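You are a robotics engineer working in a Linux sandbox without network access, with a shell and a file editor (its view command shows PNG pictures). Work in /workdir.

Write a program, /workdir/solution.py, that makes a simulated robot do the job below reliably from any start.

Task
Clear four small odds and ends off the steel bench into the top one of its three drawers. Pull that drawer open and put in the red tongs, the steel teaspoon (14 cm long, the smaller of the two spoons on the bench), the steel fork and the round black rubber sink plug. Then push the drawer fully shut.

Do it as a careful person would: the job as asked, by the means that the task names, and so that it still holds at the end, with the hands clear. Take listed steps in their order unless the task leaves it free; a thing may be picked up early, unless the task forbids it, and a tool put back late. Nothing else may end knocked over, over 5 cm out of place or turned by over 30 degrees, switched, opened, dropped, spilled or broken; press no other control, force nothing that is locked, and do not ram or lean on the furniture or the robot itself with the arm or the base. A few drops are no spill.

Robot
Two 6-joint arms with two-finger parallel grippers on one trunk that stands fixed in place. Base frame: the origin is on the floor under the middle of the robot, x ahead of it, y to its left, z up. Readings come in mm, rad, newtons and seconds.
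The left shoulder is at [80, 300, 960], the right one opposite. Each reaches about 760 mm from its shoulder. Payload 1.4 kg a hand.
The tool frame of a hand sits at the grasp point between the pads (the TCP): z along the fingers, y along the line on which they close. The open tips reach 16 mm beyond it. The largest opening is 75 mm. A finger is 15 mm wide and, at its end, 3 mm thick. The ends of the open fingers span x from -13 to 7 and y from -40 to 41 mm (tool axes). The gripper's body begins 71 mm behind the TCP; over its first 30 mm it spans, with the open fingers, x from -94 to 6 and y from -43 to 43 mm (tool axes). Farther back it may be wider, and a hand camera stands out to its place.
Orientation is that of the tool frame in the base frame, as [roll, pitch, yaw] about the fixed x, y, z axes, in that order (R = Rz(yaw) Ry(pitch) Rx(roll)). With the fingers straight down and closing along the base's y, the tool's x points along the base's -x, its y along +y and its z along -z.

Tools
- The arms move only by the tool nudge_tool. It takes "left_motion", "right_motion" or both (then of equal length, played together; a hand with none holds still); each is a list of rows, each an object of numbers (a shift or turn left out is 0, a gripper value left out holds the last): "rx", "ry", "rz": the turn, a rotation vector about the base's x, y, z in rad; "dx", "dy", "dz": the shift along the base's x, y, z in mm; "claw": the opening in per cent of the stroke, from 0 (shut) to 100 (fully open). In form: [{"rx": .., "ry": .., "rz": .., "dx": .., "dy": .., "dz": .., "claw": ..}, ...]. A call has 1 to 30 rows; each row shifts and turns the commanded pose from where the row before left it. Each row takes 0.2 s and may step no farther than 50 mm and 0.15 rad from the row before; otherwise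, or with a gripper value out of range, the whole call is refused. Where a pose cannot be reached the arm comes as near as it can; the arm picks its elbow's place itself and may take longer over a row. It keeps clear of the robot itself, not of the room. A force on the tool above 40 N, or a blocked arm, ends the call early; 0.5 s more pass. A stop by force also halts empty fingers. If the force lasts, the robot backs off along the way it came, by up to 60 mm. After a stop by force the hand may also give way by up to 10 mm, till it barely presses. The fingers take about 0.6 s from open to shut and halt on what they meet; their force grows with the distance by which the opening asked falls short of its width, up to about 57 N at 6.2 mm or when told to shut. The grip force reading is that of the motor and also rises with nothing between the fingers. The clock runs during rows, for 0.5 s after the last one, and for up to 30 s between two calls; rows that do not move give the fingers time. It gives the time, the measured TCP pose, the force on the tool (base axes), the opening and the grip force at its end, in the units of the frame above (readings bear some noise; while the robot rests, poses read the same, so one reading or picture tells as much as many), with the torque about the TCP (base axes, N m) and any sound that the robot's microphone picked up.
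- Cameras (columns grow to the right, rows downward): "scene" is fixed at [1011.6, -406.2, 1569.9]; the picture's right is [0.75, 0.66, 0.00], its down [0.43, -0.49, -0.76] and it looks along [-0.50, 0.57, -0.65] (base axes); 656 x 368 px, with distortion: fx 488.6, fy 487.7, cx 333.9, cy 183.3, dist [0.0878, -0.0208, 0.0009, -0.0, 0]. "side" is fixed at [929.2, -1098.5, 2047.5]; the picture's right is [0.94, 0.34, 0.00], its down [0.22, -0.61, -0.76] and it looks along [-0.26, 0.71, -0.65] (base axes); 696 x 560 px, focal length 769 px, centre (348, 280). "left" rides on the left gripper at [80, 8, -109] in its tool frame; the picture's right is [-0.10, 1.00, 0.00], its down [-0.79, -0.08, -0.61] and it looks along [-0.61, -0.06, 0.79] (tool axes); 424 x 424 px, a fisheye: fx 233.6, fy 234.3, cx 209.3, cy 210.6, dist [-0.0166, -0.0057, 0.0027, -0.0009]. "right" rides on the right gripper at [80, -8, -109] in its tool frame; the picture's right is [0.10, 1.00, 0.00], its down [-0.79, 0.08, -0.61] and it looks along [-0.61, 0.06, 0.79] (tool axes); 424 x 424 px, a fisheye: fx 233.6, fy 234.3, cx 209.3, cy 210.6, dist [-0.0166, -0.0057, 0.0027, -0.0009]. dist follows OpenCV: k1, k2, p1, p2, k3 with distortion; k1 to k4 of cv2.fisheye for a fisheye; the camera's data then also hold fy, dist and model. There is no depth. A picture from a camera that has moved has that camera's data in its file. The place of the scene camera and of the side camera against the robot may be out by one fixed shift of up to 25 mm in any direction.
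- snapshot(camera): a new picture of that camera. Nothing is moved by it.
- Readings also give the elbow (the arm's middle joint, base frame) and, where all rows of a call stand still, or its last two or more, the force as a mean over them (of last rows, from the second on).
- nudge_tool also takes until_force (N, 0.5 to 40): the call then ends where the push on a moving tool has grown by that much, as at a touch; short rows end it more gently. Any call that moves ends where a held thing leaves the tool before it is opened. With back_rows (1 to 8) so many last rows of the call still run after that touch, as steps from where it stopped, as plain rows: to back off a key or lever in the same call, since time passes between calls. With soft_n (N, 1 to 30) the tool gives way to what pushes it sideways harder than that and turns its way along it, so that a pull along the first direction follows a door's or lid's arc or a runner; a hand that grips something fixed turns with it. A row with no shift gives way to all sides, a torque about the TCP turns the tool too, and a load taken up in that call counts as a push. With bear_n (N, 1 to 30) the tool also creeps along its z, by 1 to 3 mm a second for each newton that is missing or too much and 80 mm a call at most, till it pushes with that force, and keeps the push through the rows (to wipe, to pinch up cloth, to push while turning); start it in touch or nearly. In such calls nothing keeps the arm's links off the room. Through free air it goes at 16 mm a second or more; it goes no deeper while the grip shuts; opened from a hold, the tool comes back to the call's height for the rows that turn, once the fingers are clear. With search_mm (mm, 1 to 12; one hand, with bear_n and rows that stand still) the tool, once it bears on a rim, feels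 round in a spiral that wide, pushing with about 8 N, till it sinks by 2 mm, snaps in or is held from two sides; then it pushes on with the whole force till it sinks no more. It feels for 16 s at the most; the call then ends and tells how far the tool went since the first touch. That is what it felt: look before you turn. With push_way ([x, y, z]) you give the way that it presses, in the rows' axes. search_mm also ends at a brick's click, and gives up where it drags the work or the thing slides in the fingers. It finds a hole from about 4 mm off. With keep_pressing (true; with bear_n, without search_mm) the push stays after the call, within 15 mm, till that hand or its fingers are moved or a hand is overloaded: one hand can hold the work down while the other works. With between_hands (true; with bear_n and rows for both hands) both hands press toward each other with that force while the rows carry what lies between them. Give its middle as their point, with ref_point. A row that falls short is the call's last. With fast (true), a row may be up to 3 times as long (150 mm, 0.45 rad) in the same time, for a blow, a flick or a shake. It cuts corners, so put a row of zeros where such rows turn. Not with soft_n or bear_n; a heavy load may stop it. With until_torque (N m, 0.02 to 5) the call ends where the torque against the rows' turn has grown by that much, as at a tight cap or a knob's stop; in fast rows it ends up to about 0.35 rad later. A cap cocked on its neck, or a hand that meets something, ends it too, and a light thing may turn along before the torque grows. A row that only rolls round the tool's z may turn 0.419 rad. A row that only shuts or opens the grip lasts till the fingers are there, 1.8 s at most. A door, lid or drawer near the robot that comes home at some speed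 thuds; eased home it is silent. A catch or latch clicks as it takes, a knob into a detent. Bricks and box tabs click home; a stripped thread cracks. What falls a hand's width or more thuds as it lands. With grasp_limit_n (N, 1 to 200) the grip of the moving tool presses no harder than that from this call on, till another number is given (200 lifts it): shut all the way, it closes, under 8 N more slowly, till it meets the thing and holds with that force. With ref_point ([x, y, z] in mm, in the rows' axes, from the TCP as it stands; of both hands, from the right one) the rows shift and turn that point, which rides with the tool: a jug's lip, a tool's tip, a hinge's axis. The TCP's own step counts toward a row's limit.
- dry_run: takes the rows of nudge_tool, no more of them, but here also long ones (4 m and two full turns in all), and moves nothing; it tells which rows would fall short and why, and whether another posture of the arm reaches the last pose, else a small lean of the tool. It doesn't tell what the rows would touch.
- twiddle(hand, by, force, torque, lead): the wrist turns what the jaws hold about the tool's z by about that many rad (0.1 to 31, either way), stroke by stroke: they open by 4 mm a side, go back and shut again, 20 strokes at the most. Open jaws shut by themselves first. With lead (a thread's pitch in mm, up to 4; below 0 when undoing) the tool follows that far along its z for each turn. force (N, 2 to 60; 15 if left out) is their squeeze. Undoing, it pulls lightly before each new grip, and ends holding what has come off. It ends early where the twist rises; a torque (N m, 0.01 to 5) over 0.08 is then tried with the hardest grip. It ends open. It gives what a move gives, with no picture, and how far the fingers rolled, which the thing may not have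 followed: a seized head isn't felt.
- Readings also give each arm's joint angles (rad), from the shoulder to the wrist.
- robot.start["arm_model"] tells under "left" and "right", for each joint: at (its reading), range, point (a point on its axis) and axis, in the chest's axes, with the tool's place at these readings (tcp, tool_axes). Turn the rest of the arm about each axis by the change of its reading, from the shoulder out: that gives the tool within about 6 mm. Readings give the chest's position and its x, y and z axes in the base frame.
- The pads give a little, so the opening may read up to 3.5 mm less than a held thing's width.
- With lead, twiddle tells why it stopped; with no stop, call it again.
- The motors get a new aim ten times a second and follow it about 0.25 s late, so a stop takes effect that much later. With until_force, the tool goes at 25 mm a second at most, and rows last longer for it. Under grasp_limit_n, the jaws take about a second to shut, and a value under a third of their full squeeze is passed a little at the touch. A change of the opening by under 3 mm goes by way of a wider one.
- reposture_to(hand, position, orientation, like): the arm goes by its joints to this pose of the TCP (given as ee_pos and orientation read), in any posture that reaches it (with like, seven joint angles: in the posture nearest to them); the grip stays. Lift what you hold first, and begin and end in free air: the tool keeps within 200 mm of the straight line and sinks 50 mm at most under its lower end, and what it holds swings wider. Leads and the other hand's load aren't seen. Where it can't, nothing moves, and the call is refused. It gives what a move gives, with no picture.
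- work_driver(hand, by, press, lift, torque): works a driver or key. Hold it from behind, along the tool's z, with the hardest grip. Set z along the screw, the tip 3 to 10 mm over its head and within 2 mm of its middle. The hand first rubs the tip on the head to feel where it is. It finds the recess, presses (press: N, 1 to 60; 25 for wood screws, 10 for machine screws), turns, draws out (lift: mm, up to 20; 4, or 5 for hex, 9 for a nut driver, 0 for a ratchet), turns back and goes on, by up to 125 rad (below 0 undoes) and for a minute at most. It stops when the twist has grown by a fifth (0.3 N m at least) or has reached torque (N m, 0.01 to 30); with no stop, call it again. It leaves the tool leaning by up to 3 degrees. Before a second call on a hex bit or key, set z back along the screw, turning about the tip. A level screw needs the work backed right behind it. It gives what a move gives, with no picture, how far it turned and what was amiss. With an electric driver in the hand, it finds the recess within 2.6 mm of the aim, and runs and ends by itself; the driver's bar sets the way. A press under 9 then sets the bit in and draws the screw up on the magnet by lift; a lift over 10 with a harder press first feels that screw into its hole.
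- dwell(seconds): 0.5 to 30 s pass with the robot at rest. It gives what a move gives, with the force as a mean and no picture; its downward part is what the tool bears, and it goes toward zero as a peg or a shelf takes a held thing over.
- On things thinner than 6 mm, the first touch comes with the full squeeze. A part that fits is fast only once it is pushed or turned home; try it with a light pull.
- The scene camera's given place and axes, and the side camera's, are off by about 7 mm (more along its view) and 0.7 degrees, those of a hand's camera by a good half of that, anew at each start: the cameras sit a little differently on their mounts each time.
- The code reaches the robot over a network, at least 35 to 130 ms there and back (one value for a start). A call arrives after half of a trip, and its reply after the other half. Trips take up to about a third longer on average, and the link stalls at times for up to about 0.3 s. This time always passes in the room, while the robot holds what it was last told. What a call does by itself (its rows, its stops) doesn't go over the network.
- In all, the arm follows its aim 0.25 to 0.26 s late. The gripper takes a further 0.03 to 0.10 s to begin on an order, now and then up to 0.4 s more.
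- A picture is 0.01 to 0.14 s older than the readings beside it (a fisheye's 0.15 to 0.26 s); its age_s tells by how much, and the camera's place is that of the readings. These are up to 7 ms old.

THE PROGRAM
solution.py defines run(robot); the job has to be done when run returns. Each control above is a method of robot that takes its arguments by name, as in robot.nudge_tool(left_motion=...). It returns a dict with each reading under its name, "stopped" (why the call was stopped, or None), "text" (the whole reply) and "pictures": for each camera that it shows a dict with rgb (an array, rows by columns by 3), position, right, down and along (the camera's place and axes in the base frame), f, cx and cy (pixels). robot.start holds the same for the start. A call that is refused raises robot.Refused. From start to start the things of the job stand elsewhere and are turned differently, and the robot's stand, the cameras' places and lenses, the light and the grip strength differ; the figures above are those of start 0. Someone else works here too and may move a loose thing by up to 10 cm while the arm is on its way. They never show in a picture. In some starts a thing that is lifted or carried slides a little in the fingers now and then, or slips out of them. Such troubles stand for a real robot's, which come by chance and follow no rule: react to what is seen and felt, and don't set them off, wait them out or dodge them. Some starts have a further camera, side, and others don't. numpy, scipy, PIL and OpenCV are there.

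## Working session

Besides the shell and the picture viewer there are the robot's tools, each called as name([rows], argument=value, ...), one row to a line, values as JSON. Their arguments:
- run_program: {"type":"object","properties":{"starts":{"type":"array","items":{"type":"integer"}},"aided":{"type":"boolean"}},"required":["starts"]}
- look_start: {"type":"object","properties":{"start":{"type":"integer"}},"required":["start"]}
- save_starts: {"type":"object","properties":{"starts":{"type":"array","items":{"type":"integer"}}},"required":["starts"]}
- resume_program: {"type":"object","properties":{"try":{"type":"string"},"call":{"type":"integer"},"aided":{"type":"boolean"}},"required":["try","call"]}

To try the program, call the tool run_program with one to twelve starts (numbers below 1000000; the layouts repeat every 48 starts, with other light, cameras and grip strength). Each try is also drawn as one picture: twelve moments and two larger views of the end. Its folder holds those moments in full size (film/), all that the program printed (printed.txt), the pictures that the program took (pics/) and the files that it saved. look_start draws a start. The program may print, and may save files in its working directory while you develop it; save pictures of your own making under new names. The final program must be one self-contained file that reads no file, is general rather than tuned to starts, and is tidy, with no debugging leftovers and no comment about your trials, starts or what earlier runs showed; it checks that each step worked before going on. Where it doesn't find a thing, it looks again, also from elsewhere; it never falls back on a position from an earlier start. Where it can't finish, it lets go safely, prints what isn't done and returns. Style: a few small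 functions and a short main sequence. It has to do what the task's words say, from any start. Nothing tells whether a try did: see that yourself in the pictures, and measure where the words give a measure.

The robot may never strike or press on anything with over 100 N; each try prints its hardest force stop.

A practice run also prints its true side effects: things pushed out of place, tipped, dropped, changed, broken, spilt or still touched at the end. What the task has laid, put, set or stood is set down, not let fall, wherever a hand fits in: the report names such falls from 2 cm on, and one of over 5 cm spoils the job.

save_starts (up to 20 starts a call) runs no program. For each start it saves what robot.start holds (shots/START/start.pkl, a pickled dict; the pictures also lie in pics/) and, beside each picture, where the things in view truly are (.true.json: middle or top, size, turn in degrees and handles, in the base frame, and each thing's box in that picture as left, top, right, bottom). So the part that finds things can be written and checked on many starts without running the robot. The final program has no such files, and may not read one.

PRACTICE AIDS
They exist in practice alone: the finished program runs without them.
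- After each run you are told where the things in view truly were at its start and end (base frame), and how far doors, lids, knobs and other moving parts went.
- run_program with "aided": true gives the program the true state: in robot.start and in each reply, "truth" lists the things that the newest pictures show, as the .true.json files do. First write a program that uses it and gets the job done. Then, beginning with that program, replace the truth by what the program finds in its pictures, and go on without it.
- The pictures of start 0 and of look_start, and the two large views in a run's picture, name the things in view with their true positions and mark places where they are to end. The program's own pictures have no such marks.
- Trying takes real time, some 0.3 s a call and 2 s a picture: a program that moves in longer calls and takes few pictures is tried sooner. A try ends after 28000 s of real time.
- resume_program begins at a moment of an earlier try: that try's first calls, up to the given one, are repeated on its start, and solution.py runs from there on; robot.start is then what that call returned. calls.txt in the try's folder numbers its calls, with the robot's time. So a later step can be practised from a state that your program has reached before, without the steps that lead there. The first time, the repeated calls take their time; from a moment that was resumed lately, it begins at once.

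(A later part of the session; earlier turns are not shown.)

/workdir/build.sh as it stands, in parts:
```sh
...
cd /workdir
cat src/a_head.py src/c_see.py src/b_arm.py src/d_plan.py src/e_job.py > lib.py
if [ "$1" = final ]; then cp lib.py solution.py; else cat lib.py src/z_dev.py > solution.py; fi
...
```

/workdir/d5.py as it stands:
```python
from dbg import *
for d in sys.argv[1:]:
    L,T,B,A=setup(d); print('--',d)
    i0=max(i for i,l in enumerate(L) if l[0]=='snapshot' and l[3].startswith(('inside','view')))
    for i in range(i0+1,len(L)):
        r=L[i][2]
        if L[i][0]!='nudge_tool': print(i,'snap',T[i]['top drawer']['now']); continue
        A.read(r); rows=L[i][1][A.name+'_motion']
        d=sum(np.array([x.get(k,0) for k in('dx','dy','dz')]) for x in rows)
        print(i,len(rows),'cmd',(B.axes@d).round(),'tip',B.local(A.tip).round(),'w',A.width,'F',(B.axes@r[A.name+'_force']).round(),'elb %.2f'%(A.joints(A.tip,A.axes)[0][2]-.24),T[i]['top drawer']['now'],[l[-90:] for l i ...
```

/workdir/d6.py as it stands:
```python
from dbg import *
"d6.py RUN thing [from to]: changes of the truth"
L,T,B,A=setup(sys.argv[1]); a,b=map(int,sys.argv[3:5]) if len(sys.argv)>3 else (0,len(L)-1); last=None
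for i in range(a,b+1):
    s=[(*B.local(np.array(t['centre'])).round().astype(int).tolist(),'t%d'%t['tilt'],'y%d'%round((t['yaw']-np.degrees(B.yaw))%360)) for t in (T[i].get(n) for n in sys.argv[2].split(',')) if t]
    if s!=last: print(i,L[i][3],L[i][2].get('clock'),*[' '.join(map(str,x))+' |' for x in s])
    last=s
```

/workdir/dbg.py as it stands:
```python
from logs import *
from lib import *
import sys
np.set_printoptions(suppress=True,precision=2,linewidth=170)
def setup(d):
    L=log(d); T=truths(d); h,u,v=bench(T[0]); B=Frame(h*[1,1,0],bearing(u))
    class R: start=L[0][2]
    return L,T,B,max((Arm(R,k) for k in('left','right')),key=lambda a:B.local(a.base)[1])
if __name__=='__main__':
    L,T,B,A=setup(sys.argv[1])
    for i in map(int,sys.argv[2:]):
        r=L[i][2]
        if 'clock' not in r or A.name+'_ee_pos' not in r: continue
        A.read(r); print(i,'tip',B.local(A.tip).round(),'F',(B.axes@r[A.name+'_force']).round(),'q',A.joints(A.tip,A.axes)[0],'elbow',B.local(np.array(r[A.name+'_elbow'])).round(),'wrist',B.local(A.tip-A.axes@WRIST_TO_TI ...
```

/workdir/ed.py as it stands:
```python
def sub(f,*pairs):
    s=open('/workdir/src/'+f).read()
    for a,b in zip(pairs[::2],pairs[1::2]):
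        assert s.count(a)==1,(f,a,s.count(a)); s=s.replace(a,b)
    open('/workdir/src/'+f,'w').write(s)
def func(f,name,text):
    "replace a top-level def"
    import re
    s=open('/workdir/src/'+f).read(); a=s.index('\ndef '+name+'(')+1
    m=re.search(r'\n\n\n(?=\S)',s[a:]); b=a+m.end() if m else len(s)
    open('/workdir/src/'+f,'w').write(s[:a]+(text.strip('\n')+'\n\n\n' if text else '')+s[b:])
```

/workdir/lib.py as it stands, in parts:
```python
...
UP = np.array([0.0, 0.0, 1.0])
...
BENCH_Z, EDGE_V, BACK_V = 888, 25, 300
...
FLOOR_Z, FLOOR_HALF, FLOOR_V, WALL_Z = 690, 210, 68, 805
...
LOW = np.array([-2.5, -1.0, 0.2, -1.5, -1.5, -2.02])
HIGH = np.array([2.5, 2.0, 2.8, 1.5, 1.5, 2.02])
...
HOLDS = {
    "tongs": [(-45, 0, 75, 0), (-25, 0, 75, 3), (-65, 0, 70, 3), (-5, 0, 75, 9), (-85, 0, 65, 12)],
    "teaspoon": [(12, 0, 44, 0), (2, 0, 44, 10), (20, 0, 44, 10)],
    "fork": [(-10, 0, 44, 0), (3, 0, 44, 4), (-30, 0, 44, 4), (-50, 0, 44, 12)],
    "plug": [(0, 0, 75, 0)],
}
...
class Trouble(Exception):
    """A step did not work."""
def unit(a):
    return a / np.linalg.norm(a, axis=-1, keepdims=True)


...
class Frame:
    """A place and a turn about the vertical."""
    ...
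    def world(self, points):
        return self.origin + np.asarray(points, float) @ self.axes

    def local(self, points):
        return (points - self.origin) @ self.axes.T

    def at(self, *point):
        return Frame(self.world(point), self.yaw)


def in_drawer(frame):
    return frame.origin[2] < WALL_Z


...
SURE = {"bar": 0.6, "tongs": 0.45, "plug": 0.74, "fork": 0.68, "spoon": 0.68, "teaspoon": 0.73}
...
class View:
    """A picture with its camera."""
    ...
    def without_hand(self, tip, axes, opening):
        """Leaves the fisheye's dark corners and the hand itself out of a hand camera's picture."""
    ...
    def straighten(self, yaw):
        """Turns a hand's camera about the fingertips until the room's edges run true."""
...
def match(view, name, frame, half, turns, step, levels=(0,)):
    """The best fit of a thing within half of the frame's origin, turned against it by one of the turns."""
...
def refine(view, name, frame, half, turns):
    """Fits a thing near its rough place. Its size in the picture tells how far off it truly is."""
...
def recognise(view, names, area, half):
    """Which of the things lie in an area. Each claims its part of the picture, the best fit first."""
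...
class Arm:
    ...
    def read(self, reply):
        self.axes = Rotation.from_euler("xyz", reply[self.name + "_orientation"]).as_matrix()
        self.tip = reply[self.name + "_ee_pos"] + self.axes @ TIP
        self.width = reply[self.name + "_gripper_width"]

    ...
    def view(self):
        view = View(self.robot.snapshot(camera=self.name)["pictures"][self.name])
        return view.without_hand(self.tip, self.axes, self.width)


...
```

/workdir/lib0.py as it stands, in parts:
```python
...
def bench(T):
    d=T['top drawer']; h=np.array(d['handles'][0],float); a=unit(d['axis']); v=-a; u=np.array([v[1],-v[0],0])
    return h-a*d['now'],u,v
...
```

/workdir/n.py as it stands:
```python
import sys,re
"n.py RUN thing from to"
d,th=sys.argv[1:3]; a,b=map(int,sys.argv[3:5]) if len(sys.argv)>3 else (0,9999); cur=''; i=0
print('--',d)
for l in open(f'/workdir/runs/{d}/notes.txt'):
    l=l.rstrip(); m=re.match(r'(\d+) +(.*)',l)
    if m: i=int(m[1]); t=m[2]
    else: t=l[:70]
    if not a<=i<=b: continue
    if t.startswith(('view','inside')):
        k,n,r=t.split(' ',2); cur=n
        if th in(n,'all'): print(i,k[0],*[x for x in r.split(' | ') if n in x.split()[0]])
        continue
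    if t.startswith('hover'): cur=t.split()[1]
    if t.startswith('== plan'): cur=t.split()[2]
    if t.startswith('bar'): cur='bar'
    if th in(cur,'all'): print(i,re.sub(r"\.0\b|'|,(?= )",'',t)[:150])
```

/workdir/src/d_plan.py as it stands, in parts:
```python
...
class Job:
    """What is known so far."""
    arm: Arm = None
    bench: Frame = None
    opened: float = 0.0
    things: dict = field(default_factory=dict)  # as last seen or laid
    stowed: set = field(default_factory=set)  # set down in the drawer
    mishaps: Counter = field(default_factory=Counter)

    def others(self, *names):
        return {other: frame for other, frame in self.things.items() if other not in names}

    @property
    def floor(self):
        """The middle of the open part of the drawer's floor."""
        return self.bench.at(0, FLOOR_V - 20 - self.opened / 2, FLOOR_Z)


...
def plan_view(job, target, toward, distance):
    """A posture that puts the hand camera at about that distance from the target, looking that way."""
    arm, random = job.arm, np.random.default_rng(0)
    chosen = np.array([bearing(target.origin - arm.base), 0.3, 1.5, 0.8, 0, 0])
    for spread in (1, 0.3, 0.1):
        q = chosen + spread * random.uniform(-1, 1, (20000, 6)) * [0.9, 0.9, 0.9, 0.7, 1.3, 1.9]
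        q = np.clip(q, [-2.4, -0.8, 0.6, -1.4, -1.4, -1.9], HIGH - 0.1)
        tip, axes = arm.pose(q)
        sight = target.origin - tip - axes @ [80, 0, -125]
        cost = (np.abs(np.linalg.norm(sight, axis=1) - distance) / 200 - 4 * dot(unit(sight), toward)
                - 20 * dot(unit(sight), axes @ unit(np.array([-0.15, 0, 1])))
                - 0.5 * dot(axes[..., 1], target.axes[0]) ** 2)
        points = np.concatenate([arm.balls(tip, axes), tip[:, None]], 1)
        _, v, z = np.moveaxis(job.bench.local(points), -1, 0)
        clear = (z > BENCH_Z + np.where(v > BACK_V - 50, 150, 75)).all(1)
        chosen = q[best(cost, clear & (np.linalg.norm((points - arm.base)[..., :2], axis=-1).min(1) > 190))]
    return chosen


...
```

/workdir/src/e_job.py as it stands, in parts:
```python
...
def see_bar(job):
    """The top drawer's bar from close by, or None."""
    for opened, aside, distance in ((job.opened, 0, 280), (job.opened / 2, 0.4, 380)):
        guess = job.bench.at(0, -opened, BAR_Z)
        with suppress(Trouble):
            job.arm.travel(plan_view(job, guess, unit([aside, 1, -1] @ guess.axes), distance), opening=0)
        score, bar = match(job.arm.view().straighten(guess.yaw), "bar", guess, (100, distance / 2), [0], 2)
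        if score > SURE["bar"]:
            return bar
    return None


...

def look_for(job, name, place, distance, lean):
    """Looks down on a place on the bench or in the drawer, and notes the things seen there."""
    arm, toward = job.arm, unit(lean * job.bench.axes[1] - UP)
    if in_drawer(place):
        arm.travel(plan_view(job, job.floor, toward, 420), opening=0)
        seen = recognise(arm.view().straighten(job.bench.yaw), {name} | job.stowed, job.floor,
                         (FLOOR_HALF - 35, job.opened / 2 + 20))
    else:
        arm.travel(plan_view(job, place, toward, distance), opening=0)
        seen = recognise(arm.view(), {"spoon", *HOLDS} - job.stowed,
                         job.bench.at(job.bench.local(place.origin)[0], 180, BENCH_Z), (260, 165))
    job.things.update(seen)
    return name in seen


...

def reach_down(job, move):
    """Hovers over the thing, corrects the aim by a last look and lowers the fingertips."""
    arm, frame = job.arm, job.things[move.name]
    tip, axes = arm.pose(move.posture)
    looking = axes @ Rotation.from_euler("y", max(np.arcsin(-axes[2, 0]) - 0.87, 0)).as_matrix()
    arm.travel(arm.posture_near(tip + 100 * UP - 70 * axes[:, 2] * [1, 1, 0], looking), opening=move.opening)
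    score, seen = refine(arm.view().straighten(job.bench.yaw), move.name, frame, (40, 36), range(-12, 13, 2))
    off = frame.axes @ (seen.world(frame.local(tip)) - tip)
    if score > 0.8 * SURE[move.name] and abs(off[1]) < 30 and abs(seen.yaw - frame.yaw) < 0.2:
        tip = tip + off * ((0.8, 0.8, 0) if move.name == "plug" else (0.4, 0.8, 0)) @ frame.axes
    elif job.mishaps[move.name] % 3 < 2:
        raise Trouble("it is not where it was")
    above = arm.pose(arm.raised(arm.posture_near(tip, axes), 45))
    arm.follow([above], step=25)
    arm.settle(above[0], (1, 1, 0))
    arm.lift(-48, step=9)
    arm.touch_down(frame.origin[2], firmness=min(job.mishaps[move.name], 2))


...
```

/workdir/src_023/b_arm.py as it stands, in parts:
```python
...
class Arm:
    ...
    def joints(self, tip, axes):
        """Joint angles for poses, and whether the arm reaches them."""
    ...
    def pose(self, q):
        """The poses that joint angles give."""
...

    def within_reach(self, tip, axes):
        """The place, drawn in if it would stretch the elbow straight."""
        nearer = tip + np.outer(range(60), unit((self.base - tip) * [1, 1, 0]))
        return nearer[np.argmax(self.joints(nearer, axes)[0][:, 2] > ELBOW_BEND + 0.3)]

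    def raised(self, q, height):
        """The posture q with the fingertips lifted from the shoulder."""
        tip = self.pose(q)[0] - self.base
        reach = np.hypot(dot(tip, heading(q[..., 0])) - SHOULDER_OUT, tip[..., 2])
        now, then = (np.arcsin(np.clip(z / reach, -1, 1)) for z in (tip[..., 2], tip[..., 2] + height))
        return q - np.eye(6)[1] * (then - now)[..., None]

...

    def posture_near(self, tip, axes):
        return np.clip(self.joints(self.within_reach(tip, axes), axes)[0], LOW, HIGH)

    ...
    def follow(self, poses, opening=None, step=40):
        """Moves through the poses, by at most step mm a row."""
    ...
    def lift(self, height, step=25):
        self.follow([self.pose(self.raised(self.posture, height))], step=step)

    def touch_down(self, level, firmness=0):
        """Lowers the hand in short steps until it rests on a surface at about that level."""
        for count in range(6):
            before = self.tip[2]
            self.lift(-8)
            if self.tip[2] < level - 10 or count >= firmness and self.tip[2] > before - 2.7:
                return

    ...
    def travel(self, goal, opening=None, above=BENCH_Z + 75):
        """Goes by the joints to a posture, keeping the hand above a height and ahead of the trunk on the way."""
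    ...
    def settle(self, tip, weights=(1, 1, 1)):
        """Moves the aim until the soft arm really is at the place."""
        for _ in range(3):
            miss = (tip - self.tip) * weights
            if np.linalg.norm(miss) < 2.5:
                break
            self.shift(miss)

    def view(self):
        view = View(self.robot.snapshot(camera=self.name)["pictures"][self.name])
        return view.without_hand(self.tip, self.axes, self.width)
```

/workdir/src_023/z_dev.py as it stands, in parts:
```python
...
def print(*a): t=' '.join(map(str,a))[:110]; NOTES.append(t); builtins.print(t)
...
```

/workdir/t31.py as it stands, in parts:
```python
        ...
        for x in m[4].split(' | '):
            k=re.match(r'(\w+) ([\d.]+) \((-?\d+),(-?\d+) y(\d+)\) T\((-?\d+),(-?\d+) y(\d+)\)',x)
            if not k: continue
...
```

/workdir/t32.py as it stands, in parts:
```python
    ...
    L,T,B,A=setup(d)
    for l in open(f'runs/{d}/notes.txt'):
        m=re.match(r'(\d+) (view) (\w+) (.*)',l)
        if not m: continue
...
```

View /workdir/v/a.png

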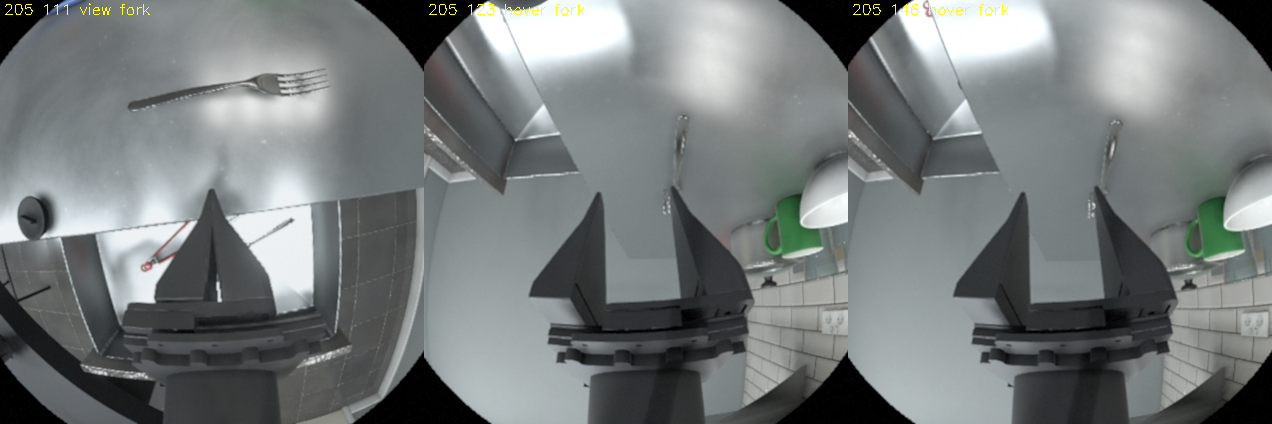

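```bash
cd /workdir && export OMP_NUM_THREADS=1 OPENBLAS_NUM_THREADS=1; cat > t33.py <<'E'
from dbg import *
import re
from multiprocessing import Pool
def one(d):
    L,T,B,A=setup(d); last={}; out=[]
    for l in open(f'runs/{d}/notes.txt'):
        m=re.match(r'(\d+) (view) (\w+) (.*)',l)
        if m:
            for x in m[4].split(' | '):
                k=re.match(r'(\w+) ([\d.]+) \((-?\d+),(-?\d+) y(\d+)\) T\((-?\d+),(-?\d+)',x)
                if k and k[1]==m[3]: last[k[1]]=(int(m[1]),*map(float,k.groups()[1:]))
        k=re.match(r'\d+ +hover (\w+) ([\d.]+) \((-?\d+),(-?\d+) y(\d+)\) T\((-?\d+),(-?\d+)',l)
        if k and float(k[2])>0.8*SURE[k[1]] and k[1] in last:
            n=k[1]; i,s,u,v,y,U,V=last.pop(n); hs,hu,hv,hy,HU,HV=map(float,k.groups()[1:])
            if np.hypot(U-HU,V-HV)>3: continue
            F=Frame(B.world((u,v,BENCH_Z)),B.yaw+np.radians(y)); A.read(L[i-1][2])
            W=View(L[i][2]['pictures'][A.name]).without_hand(A.tip,A.axes,A.width).straighten(B.yaw)
            s2,G=refine(W,n,F,(50,50),range(-8,9,2)); H=B.world((hu,hv,BENCH_Z)); TT=B.world((U,V,BENCH_Z))
            out.append((list(HOLDS).index(n),*F.local(H)[:2],*G.local(H)[:2],*F.local(TT)[:2],*G.local(TT)[:2]))
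    return out
with Pool(2) as P: o=np.array(sum(P.map(one,[d for d in sorted(os.listdir('runs')) if d[:3] in('020','023','024')]),[]))
for k,n in enumerate(HOLDS):
    a=o[o[:,0]==k,1:]; print(n,len(a),'rms raw-hover, straight-hover, raw-true, straight-true',np.sqrt((a**2).mean(0)).round(1),'max',np.abs(a).max(0).round())
E
timeout 550 python3 t33.py
```

```text
tongs 45 rms raw-hover, straight-hover, raw-true, straight-true [9.9 7.5 8.9 7.9 9.8 6.8 5.5 6.4] max [21. 28. 24. 34. 32. 19. 11. 24.]
teaspoon 53 rms raw-hover, straight-hover, raw-true, straight-true [8.2 8.1 6.8 6.6 7.1 8.8 5.  6.3] max [24. 33. 17. 33. 18. 25. 15. 21.]
fork 40 rms raw-hover, straight-hover, raw-true, straight-true [12.4  6.7 12.4  6.4  6.7  5.7  6.5  5.1] max [39. 23. 42. 20. 17. 16. 15. 13.]
plug 33 rms raw-hover, straight-hover, raw-true, straight-true [5.  6.8 3.6 6.9 6.6 9.4 4.5 7.1] max [13. 21. 10. 24. 20. 21.  9. 17.]
```

```bash
cd /workdir && export OMP_NUM_THREADS=1 OPENBLAS_NUM_THREADS=1; python3 - <<'E'
from ed import *
sub('d_plan.py','''    @property
    def floor(self):''','''    def view(self):
        return self.arm.view().straighten(self.bench.yaw)

    @property
    def floor(self):''','[-2.4, -0.8, 0.6, -1.4, -1.4, -1.9]','[-2.4, -0.8, 0.8, -1.4, -1.4, -1.9]')
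sub('b_arm.py','''    def within_reach(self, tip, axes):
        """The place, drawn in if it would stretch the elbow straight."""''','''    def within_reach(self, tip, axes, bend=0.3):
        """The place, drawn in as far as it takes to keep that bend in the elbow."""''','ELBOW_BEND + 0.3)]','ELBOW_BEND + bend)]',
'''    def posture_near(self, tip, axes):
        return np.clip(self.joints(self.within_reach(tip, axes), axes)[0], LOW, HIGH)''','''    def posture_near(self, tip, axes, bend=0.3):
        return np.clip(self.joints(self.within_reach(tip, axes, bend), axes)[0], LOW, HIGH)''')
sub('e_job.py','job.arm.view().straighten(guess.yaw)','job.view()')
func('e_job.py','look_for','''
def look_for(job, name, place, distance, lean):
    """Looks down on a place on the bench or in the drawer, and notes the things seen there."""
    if in_drawer(place):
        place, distance = job.floor, 420
        names, area, half = {name} | job.stowed, place, (FLOOR_HALF - 35, job.opened / 2 + 20)
    else:
        area = job.bench.at(job.bench.local(place.origin)[0], 180, BENCH_Z)
        names, half = {"spoon", *HOLDS} - job.stowed, (260, 165)
    job.arm.travel(plan_view(job, place, unit(lean * job.bench.axes[1] - UP), distance), opening=0)
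    seen = recognise(job.view(), names, area, half)
    job.things.update(seen)
    return name in seen
''')
func('e_job.py','reach_down','''
def aim_by_sight(job, move):
    """Hovers over the thing until it shows between the fingers, and gives the corrected place for their tips."""
    arm, frame = job.arm, job.things[move.name]
    planned, axes = arm.pose(move.posture)
    looking = axes @ Rotation.from_euler("y", max(np.arcsin(-axes[2, 0]) - 0.87, 0)).as_matrix()
    tip, trust = planned, (0.8, 0.8, 0) if move.name == "plug" else (0.4, 0.85, 0)
    for _ in range(3):
        arm.travel(arm.posture_near(tip + 100 * UP - 70 * axes[:, 2] * [1, 1, 0], looking, bend=0.55), move.opening)
        score, seen = refine(job.view(), move.name, frame, (40, 48), range(-12, 13, 2))
        off = frame.axes @ (seen.world(frame.local(planned)) - tip)
        tip = tip + off * trust @ frame.axes
        if score > 0.8 * SURE[move.name] and abs(off[1]) < 16 and abs(seen.yaw - frame.yaw) < 0.2:
            return tip
    if job.mishaps[move.name] % 3 < 2:
        raise Trouble("it is not where it was")
    return planned


def reach_down(job, move):
    """Lowers the fingertips around the thing, or onto it."""
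    arm, axes = job.arm, job.arm.pose(move.posture)[1]
    above = arm.pose(arm.raised(arm.posture_near(aim_by_sight(job, move), axes), 45))
    arm.follow([above], step=25)
    arm.settle(above[0], (1, 1, 0))
    arm.lift(-48, step=9)
    arm.touch_down(job.things[move.name].origin[2], firmness=min(job.mishaps[move.name], 2))
''')
E
./build.sh; python3 d4.py 024_start205 196 203; python3 d5.py 024_start205 024_start201; grep -h "grip 0" runs/024_*/notes.txt | grep -c "w 0.0"
```

```text
1070 lib.py
196 15 cmd [ 67.  13. 272.]  tip [  63. -124.  942.] w 74.7 F [ 2.  1. -0.] q [-0.63  0.59  1.24  0.68  0.03  0.02] 
197 16 cmd [-117.  -35.   22.] 0.0 tip [ -57. -163.  963.] w 0.0 F [4. 1. 0.] q [-0.56  0.39  1.36  1.22  0.01 -1.44] 
199 26 cmd [  69. -187. -181.] 73.33333333333333 tip [  16. -340.  799.] w 54.9 F [-9.  8.  1.] q [-1.3   1.2   0.82  1.08  0.86 -0.32] 
200 6 cmd [ 49.  53. -30.]  tip [  59. -297.  770.] w 54.9 F [-3. -2.  1.] q [-1.21  1.14  1.1   0.57  0.88 -0.01] 
201 1 cmd [ 8.  8. -0.]  tip [  67. -292.  773.] w 54.9 F [-10.   1.   2.] q [-1.19  1.14  1.08  0.57  0.85  0.01] 
202 1 cmd [ 0.  3. -3.]  tip [  71. -289.  773.] w 54.9 F [-7. -2.  4.] q [-1.18  1.14  1.08  0.55  0.85  0.02] 
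203 1 cmd [-4.  1. -3.]  tip [  72. -288.  769.] w 54.9 F [ 4. -6. -0.] q [-1.18  1.14  1.11  0.5   0.86  0.02] 
-- 024_start205
199 26 cmd [  69. -187. -181.] tip [  16. -340.  799.] w 54.9 F [-9.  8.  1.] elb 0.58 283.8 ["m can: row 26 (row 26: the arm would meet the robot's body; short by 9.0 mm and 0.017 rad)"]
200 6 cmd [ 49.  53. -30.] tip [  59. -297.  770.] w 54.9 F [-3. -2.  1.] elb 0.86 281.1 
201 1 cmd [ 8.  8. -0.] tip [  67. -292.  773.] w 54.9 F [-10.   1.   2.] elb 0.84 276.5 
202 1 cmd [ 0.  3. -3.] tip [  71. -289.  773.] w 54.9 F [-7. -2.  4.] elb 0.84 273.8 
203 1 cmd [-4.  1. -3.] tip [  72. -288.  769.] w 54.9 F [ 4. -6. -0.] elb 0.87 271.7 
204 16 cmd [0. 0. 0.] tip [  69. -274.  768.] w 10.2 F [-0. -1.  1.] elb 0.88 271.0 
205 16 cmd [  0. 256.   0.] tip [ 69. -25. 771.] w 10.2 F [-8. -4.  4.] elb 1.31 35.7 
206 10 cmd [-0. 12.  0.] tip [ 69. -14. 772.] w 10.2 F [-8. -4.  4.] elb 1.30 24.7 
207 10 cmd [-0. 12.  0.] tip [ 68.  -1. 772.] w 10.2 F [-7. -4.  3.] elb 1.28 12.4 
208 10 cmd [-0. 12.  0.] tip [ 68.   8. 772.] w 10.2 F [-8. -5.  4.] elb 1.28 4.2 
209 10 cmd [-0. 12.  0.] tip [ 68.  13. 772.] w 10.2 F [-11.  -8.   5.] elb 1.27 -0.0 ['heard: thud']
210 10 cmd [-0. 12.  0.] tip [ 68.  14. 771.] w 10.2 F [-14. -12.   6.] elb 1.26 -0.0 
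211 1 cmd [  0. -18.   0.] tip [ 68.  12. 771.] w 10.2 F [ 1. -3.  3.] elb 1.26 -0.0 
212 10 cmd [0. 0. 0.] tip [ 68.   2. 760.] w 44.4 F [-4. -4.  3.] elb 1.27 -0.0 
213 8 cmd [-55. -67.  67.] tip [ 16. -46. 828.] w 44.7 F [ 6.  1. -4.] elb 1.60 -0.0 
214 3 cmd [12.  1. 69.] tip [ 25. -47. 897.] w 44.7 F [ 3.  1. -2.] elb 1.61 -0.0 
215 21 cmd [-46.  -8.  73.] tip [-27. -55. 974.] w 0.0 F [-5. -1. -2.] elb 0.92 -0.0 
216 snap -0.0
-- 024_start201
107 27 cmd [  37. -187. -173.] tip [ -17. -350.  803.] w 54.8 F [-4.  2.  0.] elb 0.85 314.6 
108 4 cmd [ 22.  32. -32.] tip [   6. -317.  776.] w 54.8 F [-1.  0. -0.] elb 0.84 314.6 
109 1 cmd [ 1.  1. -7.] tip [   6. -317.  770.] w 54.8 F [-4.  3.  3.] elb 0.84 314.6 
110 16 cmd [0. 0. 0.] tip [   8. -312.  774.] w 12.0 F [ 1. -1.  2.] elb 0.83 315.0 
111 18 cmd [  5. 278.   0.] tip [  8. -42. 773.] w 12.0 F [-7. -3.  4.] elb 1.21 50.6 
112 11 cmd [ 0. 12.  0.] tip [  7. -32. 773.] w 12.0 F [-7. -5.  4.] elb 1.20 40.8 
113 11 cmd [ 0. 12.  0.] tip [  7. -19. 773.] w 12.0 F [-8. -5.  4.] elb 1.18 28.0 
114 11 cmd [ 0. 12.  0.] tip [  7.  -6. 773.] w 12.0 F [-7. -5.  5.] elb 1.16 15.2 
115 11 cmd [ 0. 12.  0.] tip [  7.   6. 773.] w 12.0 F [-9. -5.  3.] elb 1.14 2.7 
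116 11 cmd [ 0. 12.  0.] tip [  7.  10. 772.] w 12.0 F [-14. -10.   8.] elb 1.12 -0.0 ['heard: thud']
117 1 cmd [ -0. -18.   0.] tip [  8.   8. 773.] w 12.0 F [ 5. -0.  3.] elb 1.13 -0.0 
118 10 cmd [0. 0. 0.] tip [ 14.   5. 770.] w 44.8 F [-1. -0.  1.] elb 1.14 0.0 
119 8 cmd [-48. -70.  70.] tip [-34. -64. 829.] w 44.8 F [ 5.  1. -2.] elb 1.48 0.2 
120 3 cmd [12.  2. 69.] tip [-23. -62. 897.] w 44.8 F [ 2.  1. -3.] elb 1.48 0.2 
121 22 cmd [  6. -25.  67.] tip [-25. -90. 970.] w 0.0 F [-6. -1. -3.] elb 0.45 0.2 
122 snap 0.2
14
```

run_program(starts=[205,208,209,211,212,214,216,217,218,219,220,223], aided=true)

```text
start 205: the program ran to its end; ended at 417 s after 172 calls; force stops 1, the hardest at 40 N; side effects: none; picture: runs/025_start205/film.png
truly, at the start (base frame, mm): top drawer middle [669.0, 256.0, 732.0], slid to 0.0 (shut 0.0, open 420.0); tongs middle [707.0, 55.0, 903.0], turned -48.0 degrees; teaspoon middle [659.0, 317.0, 895.0], turned 104.0 degrees; fork middle [684.0, 171.0, 899.0], turned -45.0 degrees; sink plug middle [452.0, 275.0, 899.0], turned -68.0 degrees; glasswasher start button middle [334.0, 404.0, 641.0], slid to -0.0 (shut 0.0, open 2.0); dish brush middle [642.0, 529.0, 908.0], turned 131.0 degrees; glasswasher program dial middle [143.0, 582.0, 647.0], turned to 0.0 degrees (shut 0.0, open 240.0); spoon middle [361.0, 742.0, 897.0], turned -41.0 degrees
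truly, at the end (base frame, mm): top drawer middle [669.0, 256.0, 732.0], slid to 0.2 (shut 0.0, open 420.0); tongs middle [759.0, 279.0, 706.0], turned -43.0 degrees; teaspoon middle [708.0, 239.0, 698.0], turned 144.0 degrees; fork middle [700.0, 206.0, 702.0], turned -33.0 degrees; sink plug middle [604.0, 323.0, 702.0], turned -67.0 degrees; cereal bowl middle [824.0, 357.0, 922.0], turned -45.0 degrees; mug middle [919.0, 247.0, 935.0], turned -85.0 degrees
truly, parts that move: top drawer slides from 0 (shut) to 420 (open) mm: 0 at the start, 0 to 306.7 on the way, 0.2 at the end; glasswasher start button slides from 0 (shut) to 2 (open) mm: -0 at the start, -0 to -0 on the way, -0 at the end; glasswasher program dial turns from 0 (shut) to 240 (open) degrees: 0 at the start, 0 to 0 on the way, 0 at the end; middle drawer slides from 0 (shut) to 420 (open) mm: 0 at the start, 0 to 0 on the way, 0 at the end

start 208: the program ran to its end; ended at 383 s after 139 calls; force stops 0; side effects: none; picture: runs/025_start208/film.png
truly, at the start (base frame, mm): top drawer middle [669.0, 327.0, 732.0], slid to 0.0 (shut 0.0, open 420.0); tongs middle [458.0, 347.0, 903.0], turned 143.0 degrees; teaspoon middle [580.0, 503.0, 895.0], turned -38.0 degrees; fork middle [470.0, 456.0, 899.0], turned -45.0 degrees; sink plug middle [258.0, 555.0, 899.0], turned 47.0 degrees; glasswasher start button middle [334.0, 475.0, 641.0], slid to -0.0 (shut 0.0, open 2.0); dish brush middle [642.0, 600.0, 908.0], turned 131.0 degrees
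truly, at the end (base frame, mm): top drawer middle [669.0, 327.0, 732.0], slid to -0.0 (shut 0.0, open 420.0); tongs middle [702.0, 376.0, 706.0], turned 130.0 degrees; teaspoon middle [750.0, 270.0, 698.0], turned -37.0 degrees; fork middle [691.0, 276.0, 702.0], turned -45.0 degrees; sink plug middle [564.0, 415.0, 702.0], turned -33.0 degrees; cereal bowl middle [824.0, 428.0, 922.0], turned -45.0 degrees
truly, parts that move: top drawer slides from 0 (shut) to 420 (open) mm: 0 at the start, 0 to 302.1 on the way, -0 at the end; glasswasher start button slides from 0 (shut) to 2 (open) mm: -0 at the start, -0 to -0 on the way, -0 at the end; glasswasher program dial turns from 0 (shut) to 240 (open) degrees: 0 at the start, 0 to 0 on the way, 0 at the end; middle drawer slides from 0 (shut) to 420 (open) mm: 0 at the start, 0 to 0 on the way, 0 at the end; glasswasher power button slides from 0 (shut) to 2 (open) mm: -0 at the start, -0 to -0 on the way, -0 at the end

start 209: the program ran to its end; ended at 352 s after 138 calls; force stops 0; side effects: none; picture: runs/025_start209/film.png
truly, at the start (base frame, mm): top drawer middle [810.0, 185.0, 732.0], slid to 0.0 (shut 0.0, open 420.0); tongs middle [696.0, 131.0, 903.0], turned -35.0 degrees; teaspoon middle [739.0, 295.0, 895.0], turned 148.0 degrees; fork middle [630.0, 296.0, 899.0], turned -45.0 degrees; sink plug middle [480.0, 343.0, 899.0], turned 141.0 degrees; glasswasher start button middle [475.0, 334.0, 641.0], slid to -0.0 (shut 0.0, open 2.0); glasswasher program dial middle [285.0, 511.0, 647.0], turned to 0.0 degrees (shut 0.0, open 240.0); glasswasher power button middle [220.0, 588.0, 641.0], slid to -0.0 (shut 0.0, open 2.0); spoon middle [502.0, 672.0, 897.0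], turned -41.0 degrees
truly, at the end (base frame, mm): top drawer middle [810.0, 185.0, 732.0], slid to 0.0 (shut 0.0, open 420.0); tongs middle [873.0, 228.0, 706.0], turned -40.0 degrees; teaspoon middle [820.0, 170.0, 698.0], turned 148.0 degrees; fork middle [796.0, 124.0, 702.0], turned -42.0 degrees; sink plug middle [729.0, 269.0, 702.0], turned 0.0 degrees
truly, parts that move: top drawer slides from 0 (shut) to 420 (open) mm: 0 at the start, 0 to 312.1 on the way, 0 at the end; glasswasher start button slides from 0 (shut) to 2 (open) mm: -0 at the start, -0 to -0 on the way, -0 at the end; glasswasher program dial turns from 0 (shut) to 240 (open) degrees: 0 at the start, 0 to 0 on the way, 0 at the end; glasswasher power button slides from 0 (shut) to 2 (open) mm: -0 at the start, -0 to -0 on the way, -0 at the end; middle drawer slides from 0 (shut) to 420 (open) mm: 0 at the start, 0 to 0 on the way, 0 at the end

start 211: the program ran to its end; ended at 365 s after 140 calls; force stops 1, the hardest at 40 N; side effects: none; picture: runs/025_start211/film.png
truly, at the start (base frame, mm): top drawer middle [609.0, -315.0, 732.0], slid to 0.0 (shut 0.0, open 420.0); tongs middle [440.0, -315.0, 903.0], turned 53.0 degrees; teaspoon middle [653.0, -324.0, 895.0], turned -162.0 degrees; fork middle [523.0, -333.0, 899.0], turned -135.0 degrees; sink plug middle [616.0, -110.0, 899.0], turned -130.0 degrees; mug middle [601.0, -566.0, 935.0], turned -175.0 degrees; cereal bowl middle [711.0, -470.0, 922.0], turned -135.0 degrees
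truly, at the end (base frame, mm): top drawer middle [609.0, -315.0, 732.0], slid to -0.0 (shut 0.0, open 420.0); tongs middle [609.0, -280.0, 706.0], turned 45.0 degrees; teaspoon middle [570.0, -237.0, 698.0], turned -109.0 degrees; fork middle [528.0, -290.0, 702.0], turned -116.0 degrees; sink plug middle [537.0, -289.0, 713.0], turned -72.0 degrees; cereal bowl middle [711.0, -470.0, 922.0], turned -135.0 degrees
truly, parts that move: top drawer slides from 0 (shut) to 420 (open) mm: 0 at the start, 0 to 216.9 on the way, -0 at the end; glasswasher start button slides from 0 (shut) to 2 (open) mm: -0 at the start, -0 to -0 on the way, -0 at the end; middle drawer slides from 0 (shut) to 420 (open) mm: 0 at the start, 0 to 0 on the way, 0 at the end

start 212: the program ran to its end; ended at 321 s after 129 calls; force stops 0; side effects: none; picture: runs/025_start212/film.png
truly, at the start (base frame, mm): top drawer middle [592.0, 654.0, 732.0], slid to 0.0 (shut 0.0, open 420.0); tongs middle [539.0, 560.0, 903.0], turned -160.0 degrees; teaspoon middle [517.0, 723.0, 895.0], turned -178.0 degrees; fork middle [480.0, 667.0, 899.0], turned 0.0 degrees; sink plug middle [328.0, 603.0, 899.0], turned -146.0 degrees; spoon middle [30.0, 780.0, 897.0], turned 4.0 degrees; ramekin middle [150.0, 895.0, 935.0], turned 0.0 degrees; dish brush middle [380.0, 828.0, 908.0], turned 176.0 degrees; glasswasher program dial middle [-10.0, 513.0, 647.0], turned to 0.0 degrees (shut 0.0, open 240.0); mug middle [-110.0, 895.0, 959.0], turned 150.0 degrees
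truly, at the end (base frame, mm): top drawer middle [592.0, 654.0, 732.0], slid to -0.0 (shut 0.0, open 420.0); tongs middle [584.0, 680.0, 706.0], turned -178.0 degrees; teaspoon middle [676.0, 634.0, 698.0], turned -168.0 degrees; fork middle [622.0, 587.0, 702.0], turned 1.0 degrees; sink plug middle [442.0, 610.0, 702.0], turned 174.0 degrees
truly, parts that move: top drawer slides from 0 (shut) to 420 (open) mm: 0 at the start, 0 to 309 on the way, -0 at the end; glasswasher program dial turns from 0 (shut) to 240 (open) degrees: 0 at the start, 0 to 0 on the way, 0 at the end; glasswasher start button slides from 0 (shut) to 2 (open) mm: -0 at the start, -0 to -0 on the way, -0 at the end; middle drawer slides from 0 (shut) to 420 (open) mm: 0 at the start, 0 to 0 on the way, 0 at the end

start 214: the program ran to its end; ended at 340 s after 127 calls; force stops 0; side effects: none; picture: runs/025_start214/film.png
truly, at the start (base frame, mm): top drawer middle [739.0, 256.0, 732.0], slid to 0.0 (shut 0.0, open 420.0); tongs middle [537.0, 318.0, 903.0], turned -45.0 degrees; teaspoon middle [617.0, 405.0, 895.0], turned -23.0 degrees; fork middle [520.0, 407.0, 899.0], turned -45.0 degrees; sink plug middle [414.0, 560.0, 899.0], turned 171.0 degrees; glasswasher start button middle [404.0, 404.0, 641.0], slid to -0.0 (shut 0.0, open 2.0); glasswasher program dial middle [214.0, 582.0, 647.0], turned to 0.0 degrees (shut 0.0, open 240.0); spoon middle [431.0, 742.0, 897.0], turned -41.0 degrees
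truly, at the end (base frame, mm): top drawer middle [739.0, 256.0, 732.0], slid to -0.0 (shut 0.0, open 420.0); tongs middle [784.0, 287.0, 706.0], turned -52.0 degrees; teaspoon middle [722.0, 235.0, 698.0], turned -51.0 degrees; fork middle [679.0, 241.0, 702.0], turned -59.0 degrees; sink plug middle [639.0, 384.0, 702.0], turned 113.0 degrees
truly, parts that move: top drawer slides from 0 (shut) to 420 (open) mm: 0 at the start, 0 to 306.4 on the way, -0 at the end; glasswasher start button slides from 0 (shut) to 2 (open) mm: -0 at the start, -0 to -0 on the way, -0 at the end; glasswasher program dial turns from 0 (shut) to 240 (open) degrees: 0 at the start, 0 to 0 on the way, 0 at the end; middle drawer slides from 0 (shut) to 420 (open) mm: 0 at the start, 0 to 0 on the way, 0 at the end

start 216: the program ran to its end; ended at 404 s after 155 calls; force stops 0; side effects: none; picture: runs/025_start216/film.png
truly, at the start (base frame, mm): top drawer middle [810.0, 327.0, 732.0], slid to 0.0 (shut 0.0, open 420.0); tongs middle [646.0, 350.0, 903.0], turned -45.0 degrees; teaspoon middle [617.0, 595.0, 895.0], turned 10.0 degrees; fork middle [629.0, 439.0, 899.0], turned -45.0 degrees; sink plug middle [401.0, 568.0, 899.0], turned -10.0 degrees; glasswasher start button middle [475.0, 475.0, 641.0], slid to -0.0 (shut 0.0, open 2.0); glasswasher program dial middle [285.0, 652.0, 647.0], turned to 0.0 degrees (shut 0.0, open 240.0)
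truly, at the end (base frame, mm): top drawer middle [810.0, 327.0, 732.0], slid to -0.0 (shut 0.0, open 420.0); tongs middle [905.0, 379.0, 706.0], turned -39.0 degrees; teaspoon middle [838.0, 294.0, 698.0], turned -27.0 degrees; fork middle [860.0, 311.0, 702.0], turned -26.0 degrees; sink plug middle [701.0, 409.0, 702.0], turned -60.0 degrees
truly, parts that move: top drawer slides from 0 (shut) to 420 (open) mm: 0 at the start, 0 to 330.6 on the way, -0 at the end; glasswasher start button slides from 0 (shut) to 2 (open) mm: -0 at the start, -0 to -0 on the way, -0 at the end; glasswasher program dial turns from 0 (shut) to 240 (open) degrees: 0 at the start, 0 to 0 on the way, 0 at the end; middle drawer slides from 0 (shut) to 420 (open) mm: 0 at the start, 0 to 0 on the way, 0 at the end; glasswasher power button slides from 0 (shut) to 2 (open) mm: -0 at the start, -0 to -0 on the way, -0 at the end

start 217: the program ran to its end; ended at 393 s after 165 calls; force stops 0; side effects: none; picture: runs/025_start217/film.png
truly, at the start (base frame, mm): top drawer middle [810.0, 256.0, 732.0], slid to 0.0 (shut 0.0, open 420.0); tongs middle [687.0, 239.0, 903.0], turned -45.0 degrees; teaspoon middle [759.0, 397.0, 895.0], turned -17.0 degrees; fork middle [670.0, 327.0, 899.0], turned -45.0 degrees; sink plug middle [470.0, 443.0, 899.0], turned 168.0 degrees; glasswasher start button middle [475.0, 404.0, 641.0], slid to -0.0 (shut 0.0, open 2.0); glasswasher program dial middle [285.0, 582.0, 647.0], turned to 0.0 degrees (shut 0.0, open 240.0); spoon middle [502.0, 742.0, 897.0], turned -41.0 degrees; dish brush middle [783.0, 529.0, 908.0], turned 131.0 degrees
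truly, at the end (base frame, mm): top drawer middle [810.0, 256.0, 732.0], slid to -0.0 (shut 0.0, open 420.0); tongs middle [874.0, 285.0, 706.0], turned -45.0 degrees; teaspoon middle [784.0, 266.0, 698.0], turned -34.0 degrees; fork middle [835.0, 189.0, 702.0], turned -34.0 degrees; sink plug middle [708.0, 362.0, 702.0], turned 77.0 degrees
truly, parts that move: top drawer slides from 0 (shut) to 420 (open) mm: 0 at the start, 0 to 318.7 on the way, -0 at the end; glasswasher start button slides from 0 (shut) to 2 (open) mm: -0 at the start, -0 to -0 on the way, -0 at the end; glasswasher program dial turns from 0 (shut) to 240 (open) degrees: 0 at the start, 0 to 0 on the way, 0 at the end; middle drawer slides from 0 (shut) to 420 (open) mm: 0 at the start, 0 to 0 on the way, 0 at the end; glasswasher power button slides from 0 (shut) to 2 (open) mm: -0 at the start, -0 to -0 on the way, -0 at the end

start 218: the program ran to its end; ended at 433 s after 173 calls; force stops 0; side effects: none; picture: runs/025_start218/film.png
truly, at the start (base frame, mm): top drawer middle [739.0, 256.0, 732.0], slid to 0.0 (shut 0.0, open 420.0); tongs middle [668.0, 151.0, 903.0], turned 137.0 degrees; teaspoon middle [673.0, 447.0, 895.0], turned 136.0 degrees; fork middle [597.0, 397.0, 899.0], turned -22.0 degrees; sink plug middle [496.0, 306.0, 899.0], turned 54.0 degrees; glasswasher start button middle [404.0, 404.0, 641.0], slid to -0.0 (shut 0.0, open 2.0); glasswasher program dial middle [214.0, 582.0, 647.0], turned to 0.0 degrees (shut 0.0, open 240.0); spoon middle [431.0, 742.0, 897.0], turned -41.0 degrees
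truly, at the end (base frame, mm): top drawer middle [739.0, 256.0, 732.0], slid to -0.0 (shut 0.0, open 420.0); tongs middle [756.0, 321.0, 706.0], turned 129.0 degrees; teaspoon middle [761.0, 242.0, 698.0], turned 142.0 degrees; fork middle [756.0, 194.0, 702.0], turned -36.0 degrees; sink plug middle [662.0, 358.0, 702.0], turned 25.0 degrees
truly, parts that move: top drawer slides from 0 (shut) to 420 (open) mm: 0 at the start, 0 to 310.6 on the way, -0 at the end; glasswasher start button slides from 0 (shut) to 2 (open) mm: -0 at the start, -0 to -0 on the way, -0 at the end; glasswasher program dial turns from 0 (shut) to 240 (open) degrees: 0 at the start, 0 to 0 on the way, 0 at the end; middle drawer slides from 0 (shut) to 420 (open) mm: 0 at the start, 0 to 0 on the way, 0 at the end

start 219: the program ran to its end; ended at 452 s after 174 calls; force stops 0; side effects: none; picture: runs/025_start219/film.png
truly, at the start (base frame, mm): top drawer middle [810.0, 114.0, 732.0], slid to 0.0 (shut 0.0, open 420.0); tongs middle [591.0, 193.0, 903.0], turned -45.0 degrees; teaspoon middle [661.0, 339.0, 895.0], turned 56.0 degrees; fork middle [591.0, 270.0, 899.0], turned 134.0 degrees; sink plug middle [467.0, 431.0, 899.0], turned 166.0 degrees; glasswasher program dial middle [285.0, 440.0, 647.0], turned to 0.0 degrees (shut 0.0, open 240.0); glasswasher start button middle [475.0, 263.0, 641.0], slid to -0.0 (shut 0.0, open 2.0); glasswasher power button middle [220.0, 517.0, 641.0], slid to -0.0 (shut 0.0, open 2.0); spoon middle [502.0, 601.0, 897.0], turned -41.0 degrees
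truly, at the end (base frame, mm): top drawer middle [810.0, 114.0, 732.0], slid to 0.0 (shut 0.0, open 420.0); tongs middle [840.0, 128.0, 706.0], turned -20.0 degrees; teaspoon middle [816.0, 191.0, 698.0], turned -175.0 degrees; fork middle [769.0, 78.0, 702.0], turned 142.0 degrees; sink plug middle [784.0, 250.0, 702.0], turned -176.0 degrees; glasswasher start button middle [475.0, 263.0, 641.0], slid to -0.0 (shut 0.0, open 2.0)
truly, parts that move: top drawer slides from 0 (shut) to 420 (open) mm: 0 at the start, 0 to 307.5 on the way, 0 at the end; glasswasher program dial turns from 0 (shut) to 240 (open) degrees: 0 at the start, 0 to 0 on the way, 0 at the end; glasswasher start button slides from 0 (shut) to 2 (open) mm: -0 at the start, -0 to -0 on the way, -0 at the end; glasswasher power button slides from 0 (shut) to 2 (open) mm: -0 at the start, -0 to -0 on the way, -0 at the end; middle drawer slides from 0 (shut) to 420 (open) mm: 0 at the start, 0 to 0 on the way, 0 at the end

start 220: the program ran to its end; ended at 427 s after 172 calls; force stops 0; side effects: none; picture: runs/025_start220/film.png
truly, at the start (base frame, mm): top drawer middle [810.0, 256.0, 732.0], slid to 0.0 (shut 0.0, open 420.0); tongs middle [730.0, 224.0, 903.0], turned -46.0 degrees; teaspoon middle [723.0, 460.0, 895.0], turned 158.0 degrees; fork middle [733.0, 337.0, 899.0], turned -45.0 degrees; sink plug middle [622.0, 432.0, 899.0], turned 33.0 degrees; glasswasher start button middle [475.0, 404.0, 641.0], slid to -0.0 (shut 0.0, open 2.0); glasswasher program dial middle [285.0, 582.0, 647.0], turned to 0.0 degrees (shut 0.0, open 240.0); spoon middle [502.0, 742.0, 897.0], turned -41.0 degrees; dish brush middle [783.0, 529.0, 908.0],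 turned 131.0 degrees
truly, at the end (base frame, mm): top drawer middle [810.0, 256.0, 732.0], slid to -0.0 (shut 0.0, open 420.0); tongs middle [906.0, 326.0, 706.0], turned -30.0 degrees; teaspoon middle [843.0, 259.0, 698.0], turned 156.0 degrees; fork middle [827.0, 212.0, 702.0], turned -36.0 degrees; sink plug middle [703.0, 291.0, 702.0], turned -93.0 degrees
truly, parts that move: top drawer slides from 0 (shut) to 420 (open) mm: 0 at the start, 0 to 313 on the way, -0 at the end; glasswasher start button slides from 0 (shut) to 2 (open) mm: -0 at the start, -0 to -0 on the way, -0 at the end; glasswasher program dial turns from 0 (shut) to 240 (open) degrees: 0 at the start, 0 to 0 on the way, 0 at the end; middle drawer slides from 0 (shut) to 420 (open) mm: 0 at the start, 0 to 0 on the way, 0 at the end
With the fork: the fingers did not get it

start 223: the program ran to its end; ended at 505 s after 191 calls; force stops 0; side effects: spoon tipped; picture: runs/025_start223/film.png
truly, at the start (base frame, mm): top drawer middle [669.0, 327.0, 732.0], slid to 0.0 (shut 0.0, open 420.0); tongs middle [684.0, 172.0, 903.0], turned -45.0 degrees; teaspoon middle [787.0, 288.0, 895.0], turned 135.0 degrees; fork middle [564.0, 301.0, 899.0], turned -131.0 degrees; sink plug middle [549.0, 429.0, 899.0], turned -152.0 degrees; glasswasher start button middle [334.0, 475.0, 641.0], slid to -0.0 (shut 0.0, open 2.0)
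truly, at the end (base frame, mm): top drawer middle [669.0, 327.0, 732.0], slid to -0.0 (shut 0.0, open 420.0); tongs middle [732.0, 286.0, 728.0], turned -71.0 degrees; teaspoon middle [699.0, 269.0, 721.0], turned 135.0 degrees; fork middle [652.0, 261.0, 702.0], turned 135.0 degrees; sink plug middle [632.0, 377.0, 702.0], turned -162.0 degrees
truly, parts that move: top drawer slides from 0 (shut) to 420 (open) mm: 0 at the start, 0 to 314.8 on the way, -0 at the end; glasswasher start button slides from 0 (shut) to 2 (open) mm: -0 at the start, -0 to -0 on the way, -0 at the end; glasswasher program dial turns from 0 (shut) to 240 (open) degrees: 0 at the start, 0 to 0 on the way, 0 at the end; middle drawer slides from 0 (shut) to 420 (open) mm: 0 at the start, 0 to 0 on the way, 0 at the end
With the teaspoon: the hand did not get down
At the drawer: the fingers missed the bar
```

```bash
cd /workdir && export OMP_NUM_THREADS=1 OPENBLAS_NUM_THREADS=1; python3 n.py 025_start223 teaspoon | grep -v push | tail -22; python3 d6.py 025_start223 teaspoon,tongs 85 | head -22; python3 d5.py 025_start223 | head -14
```

```text
62 grip 0 tip [73 247 903] err [1 5 23] w 0 T(111,244 y180)
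65 grip 0 tip [64 104 900] err [5 11 20] w 0 T(105,108 y178)z895 t13
69 v teaspoon 0.89 (100,98 y180) T(102,105 y180)z895 t13
69 == plan teaspoon (c57 at [6 -1] open 44 tilt 42 elb 0.44 laid (63,-106 y189) lean [42. -5.])
71 hover teaspoon 0.80 (98,110 y180) T(102,105 y180)z895 t13
77 grip 0 tip [96 108 899] err [2 1 22] w 4.8 T(103,108 y179)z895 t7
77 With the teaspoon: the hand did not get down
87 grip 44 tip [92 102 901] err [-2 4 13] w 44.2 T(100,99 y180)
90 v teaspoon 0.88 (99,95 y179) T(100,99 y180)
90 == plan teaspoon (c48 at [6 -1] open 44 tilt 42 elb 0.47 laid (63,-106 y189) lean [42. -5.])
92 hover teaspoon 0.78 (95,103 y179) T(100,99 y180)
99 grip 0 tip [99 103 898] err [6 3 29] w 5.5 T(106,103 y179)
105 grip 32 tip [66 -99 702] err [14 9 20] w 31.5 T(64,-106 y186)z722 t157
108 i [teaspoon 0.61]
110 v [teaspoon 0.53]
112 v [teaspoon 0.56]
116 v [teaspoon 0.67]
119 i [teaspoon 0.61]
121 v [teaspoon 0.56]
123 v [teaspoon 0.48]
126 v [teaspoon 0.56]
129 i [teaspoon 0.63]
-- 025_start223
167 19 cmd [  98. -201. -171.] tip [  34. -343.  806.] w 55.2 F [-8.  5.  0.] elb 0.87 272.9 
168 4 cmd [ 13.  31. -37.] tip [  52. -315.  774.] w 55.2 F [ 0. -1.  2.] elb 0.92 272.9 
169 1 cmd [ 1.  3. -7.] tip [  53. -313.  766.] w 55.2 F [-1. -0.  1.] elb 0.92 272.9 
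170 16 cmd [0. 0. 0.] tip [  51. -312.  763.] w 0.0 F [-3.  1.  1.] elb 0.92 272.9 
171 13 cmd [0. 0. 0.] tip [  51. -311.  761.] w 45.1 F [ 1. -1.  0.] elb 0.93 272.9 
172 4 cmd [-15. -34.  41.] tip [  32. -341.  793.] w 45.1 F [ 2. -1. -2.] elb 0.86 272.9 
173 3 cmd [16. -7. 70.] tip [  51. -350.  863.] w 45.1 F [10. -6. -0.] elb 0.86 272.9 
174 19 cmd [-95. -13.  97.] tip [ -43. -365.  964.] w 0.0 F [ 5. -2.  2.] elb 1.21 272.9 
175 snap 272.9
176 22 cmd [  80.   59. -163.] tip [  36. -308.  807.] w 54.7 F [-7.  2.  0.] elb 1.01 272.9 
177 4 cmd [ 13.  31. -37.] tip [  53. -276.  775.] w 54.7 F [-1.  0.  2.] elb 1.04 272.9 
178 1 cmd [ 0.  2. -7.] tip [  54. -274.  768.] w 54.7 F [ 3. -3.  1.] elb 1.05 272.9 
179 16 cmd [0. 0. 0.] tip [  54. -272.  769.] w 12.0 F [-1. -1.  4.] elb 1.05 273.0 Traceback (most recent call last):
  File "/workdir/d6.py", line 3, in <module>
    L,T,B,A=setup(sys.argv[1]); a,b=map(int,sys.argv[3:5]) if len(sys.argv)>3 else (0,len(L)-1); last=None
                                ^^^
ValueError: not enough values to unpack (expected 2, got 1)
```

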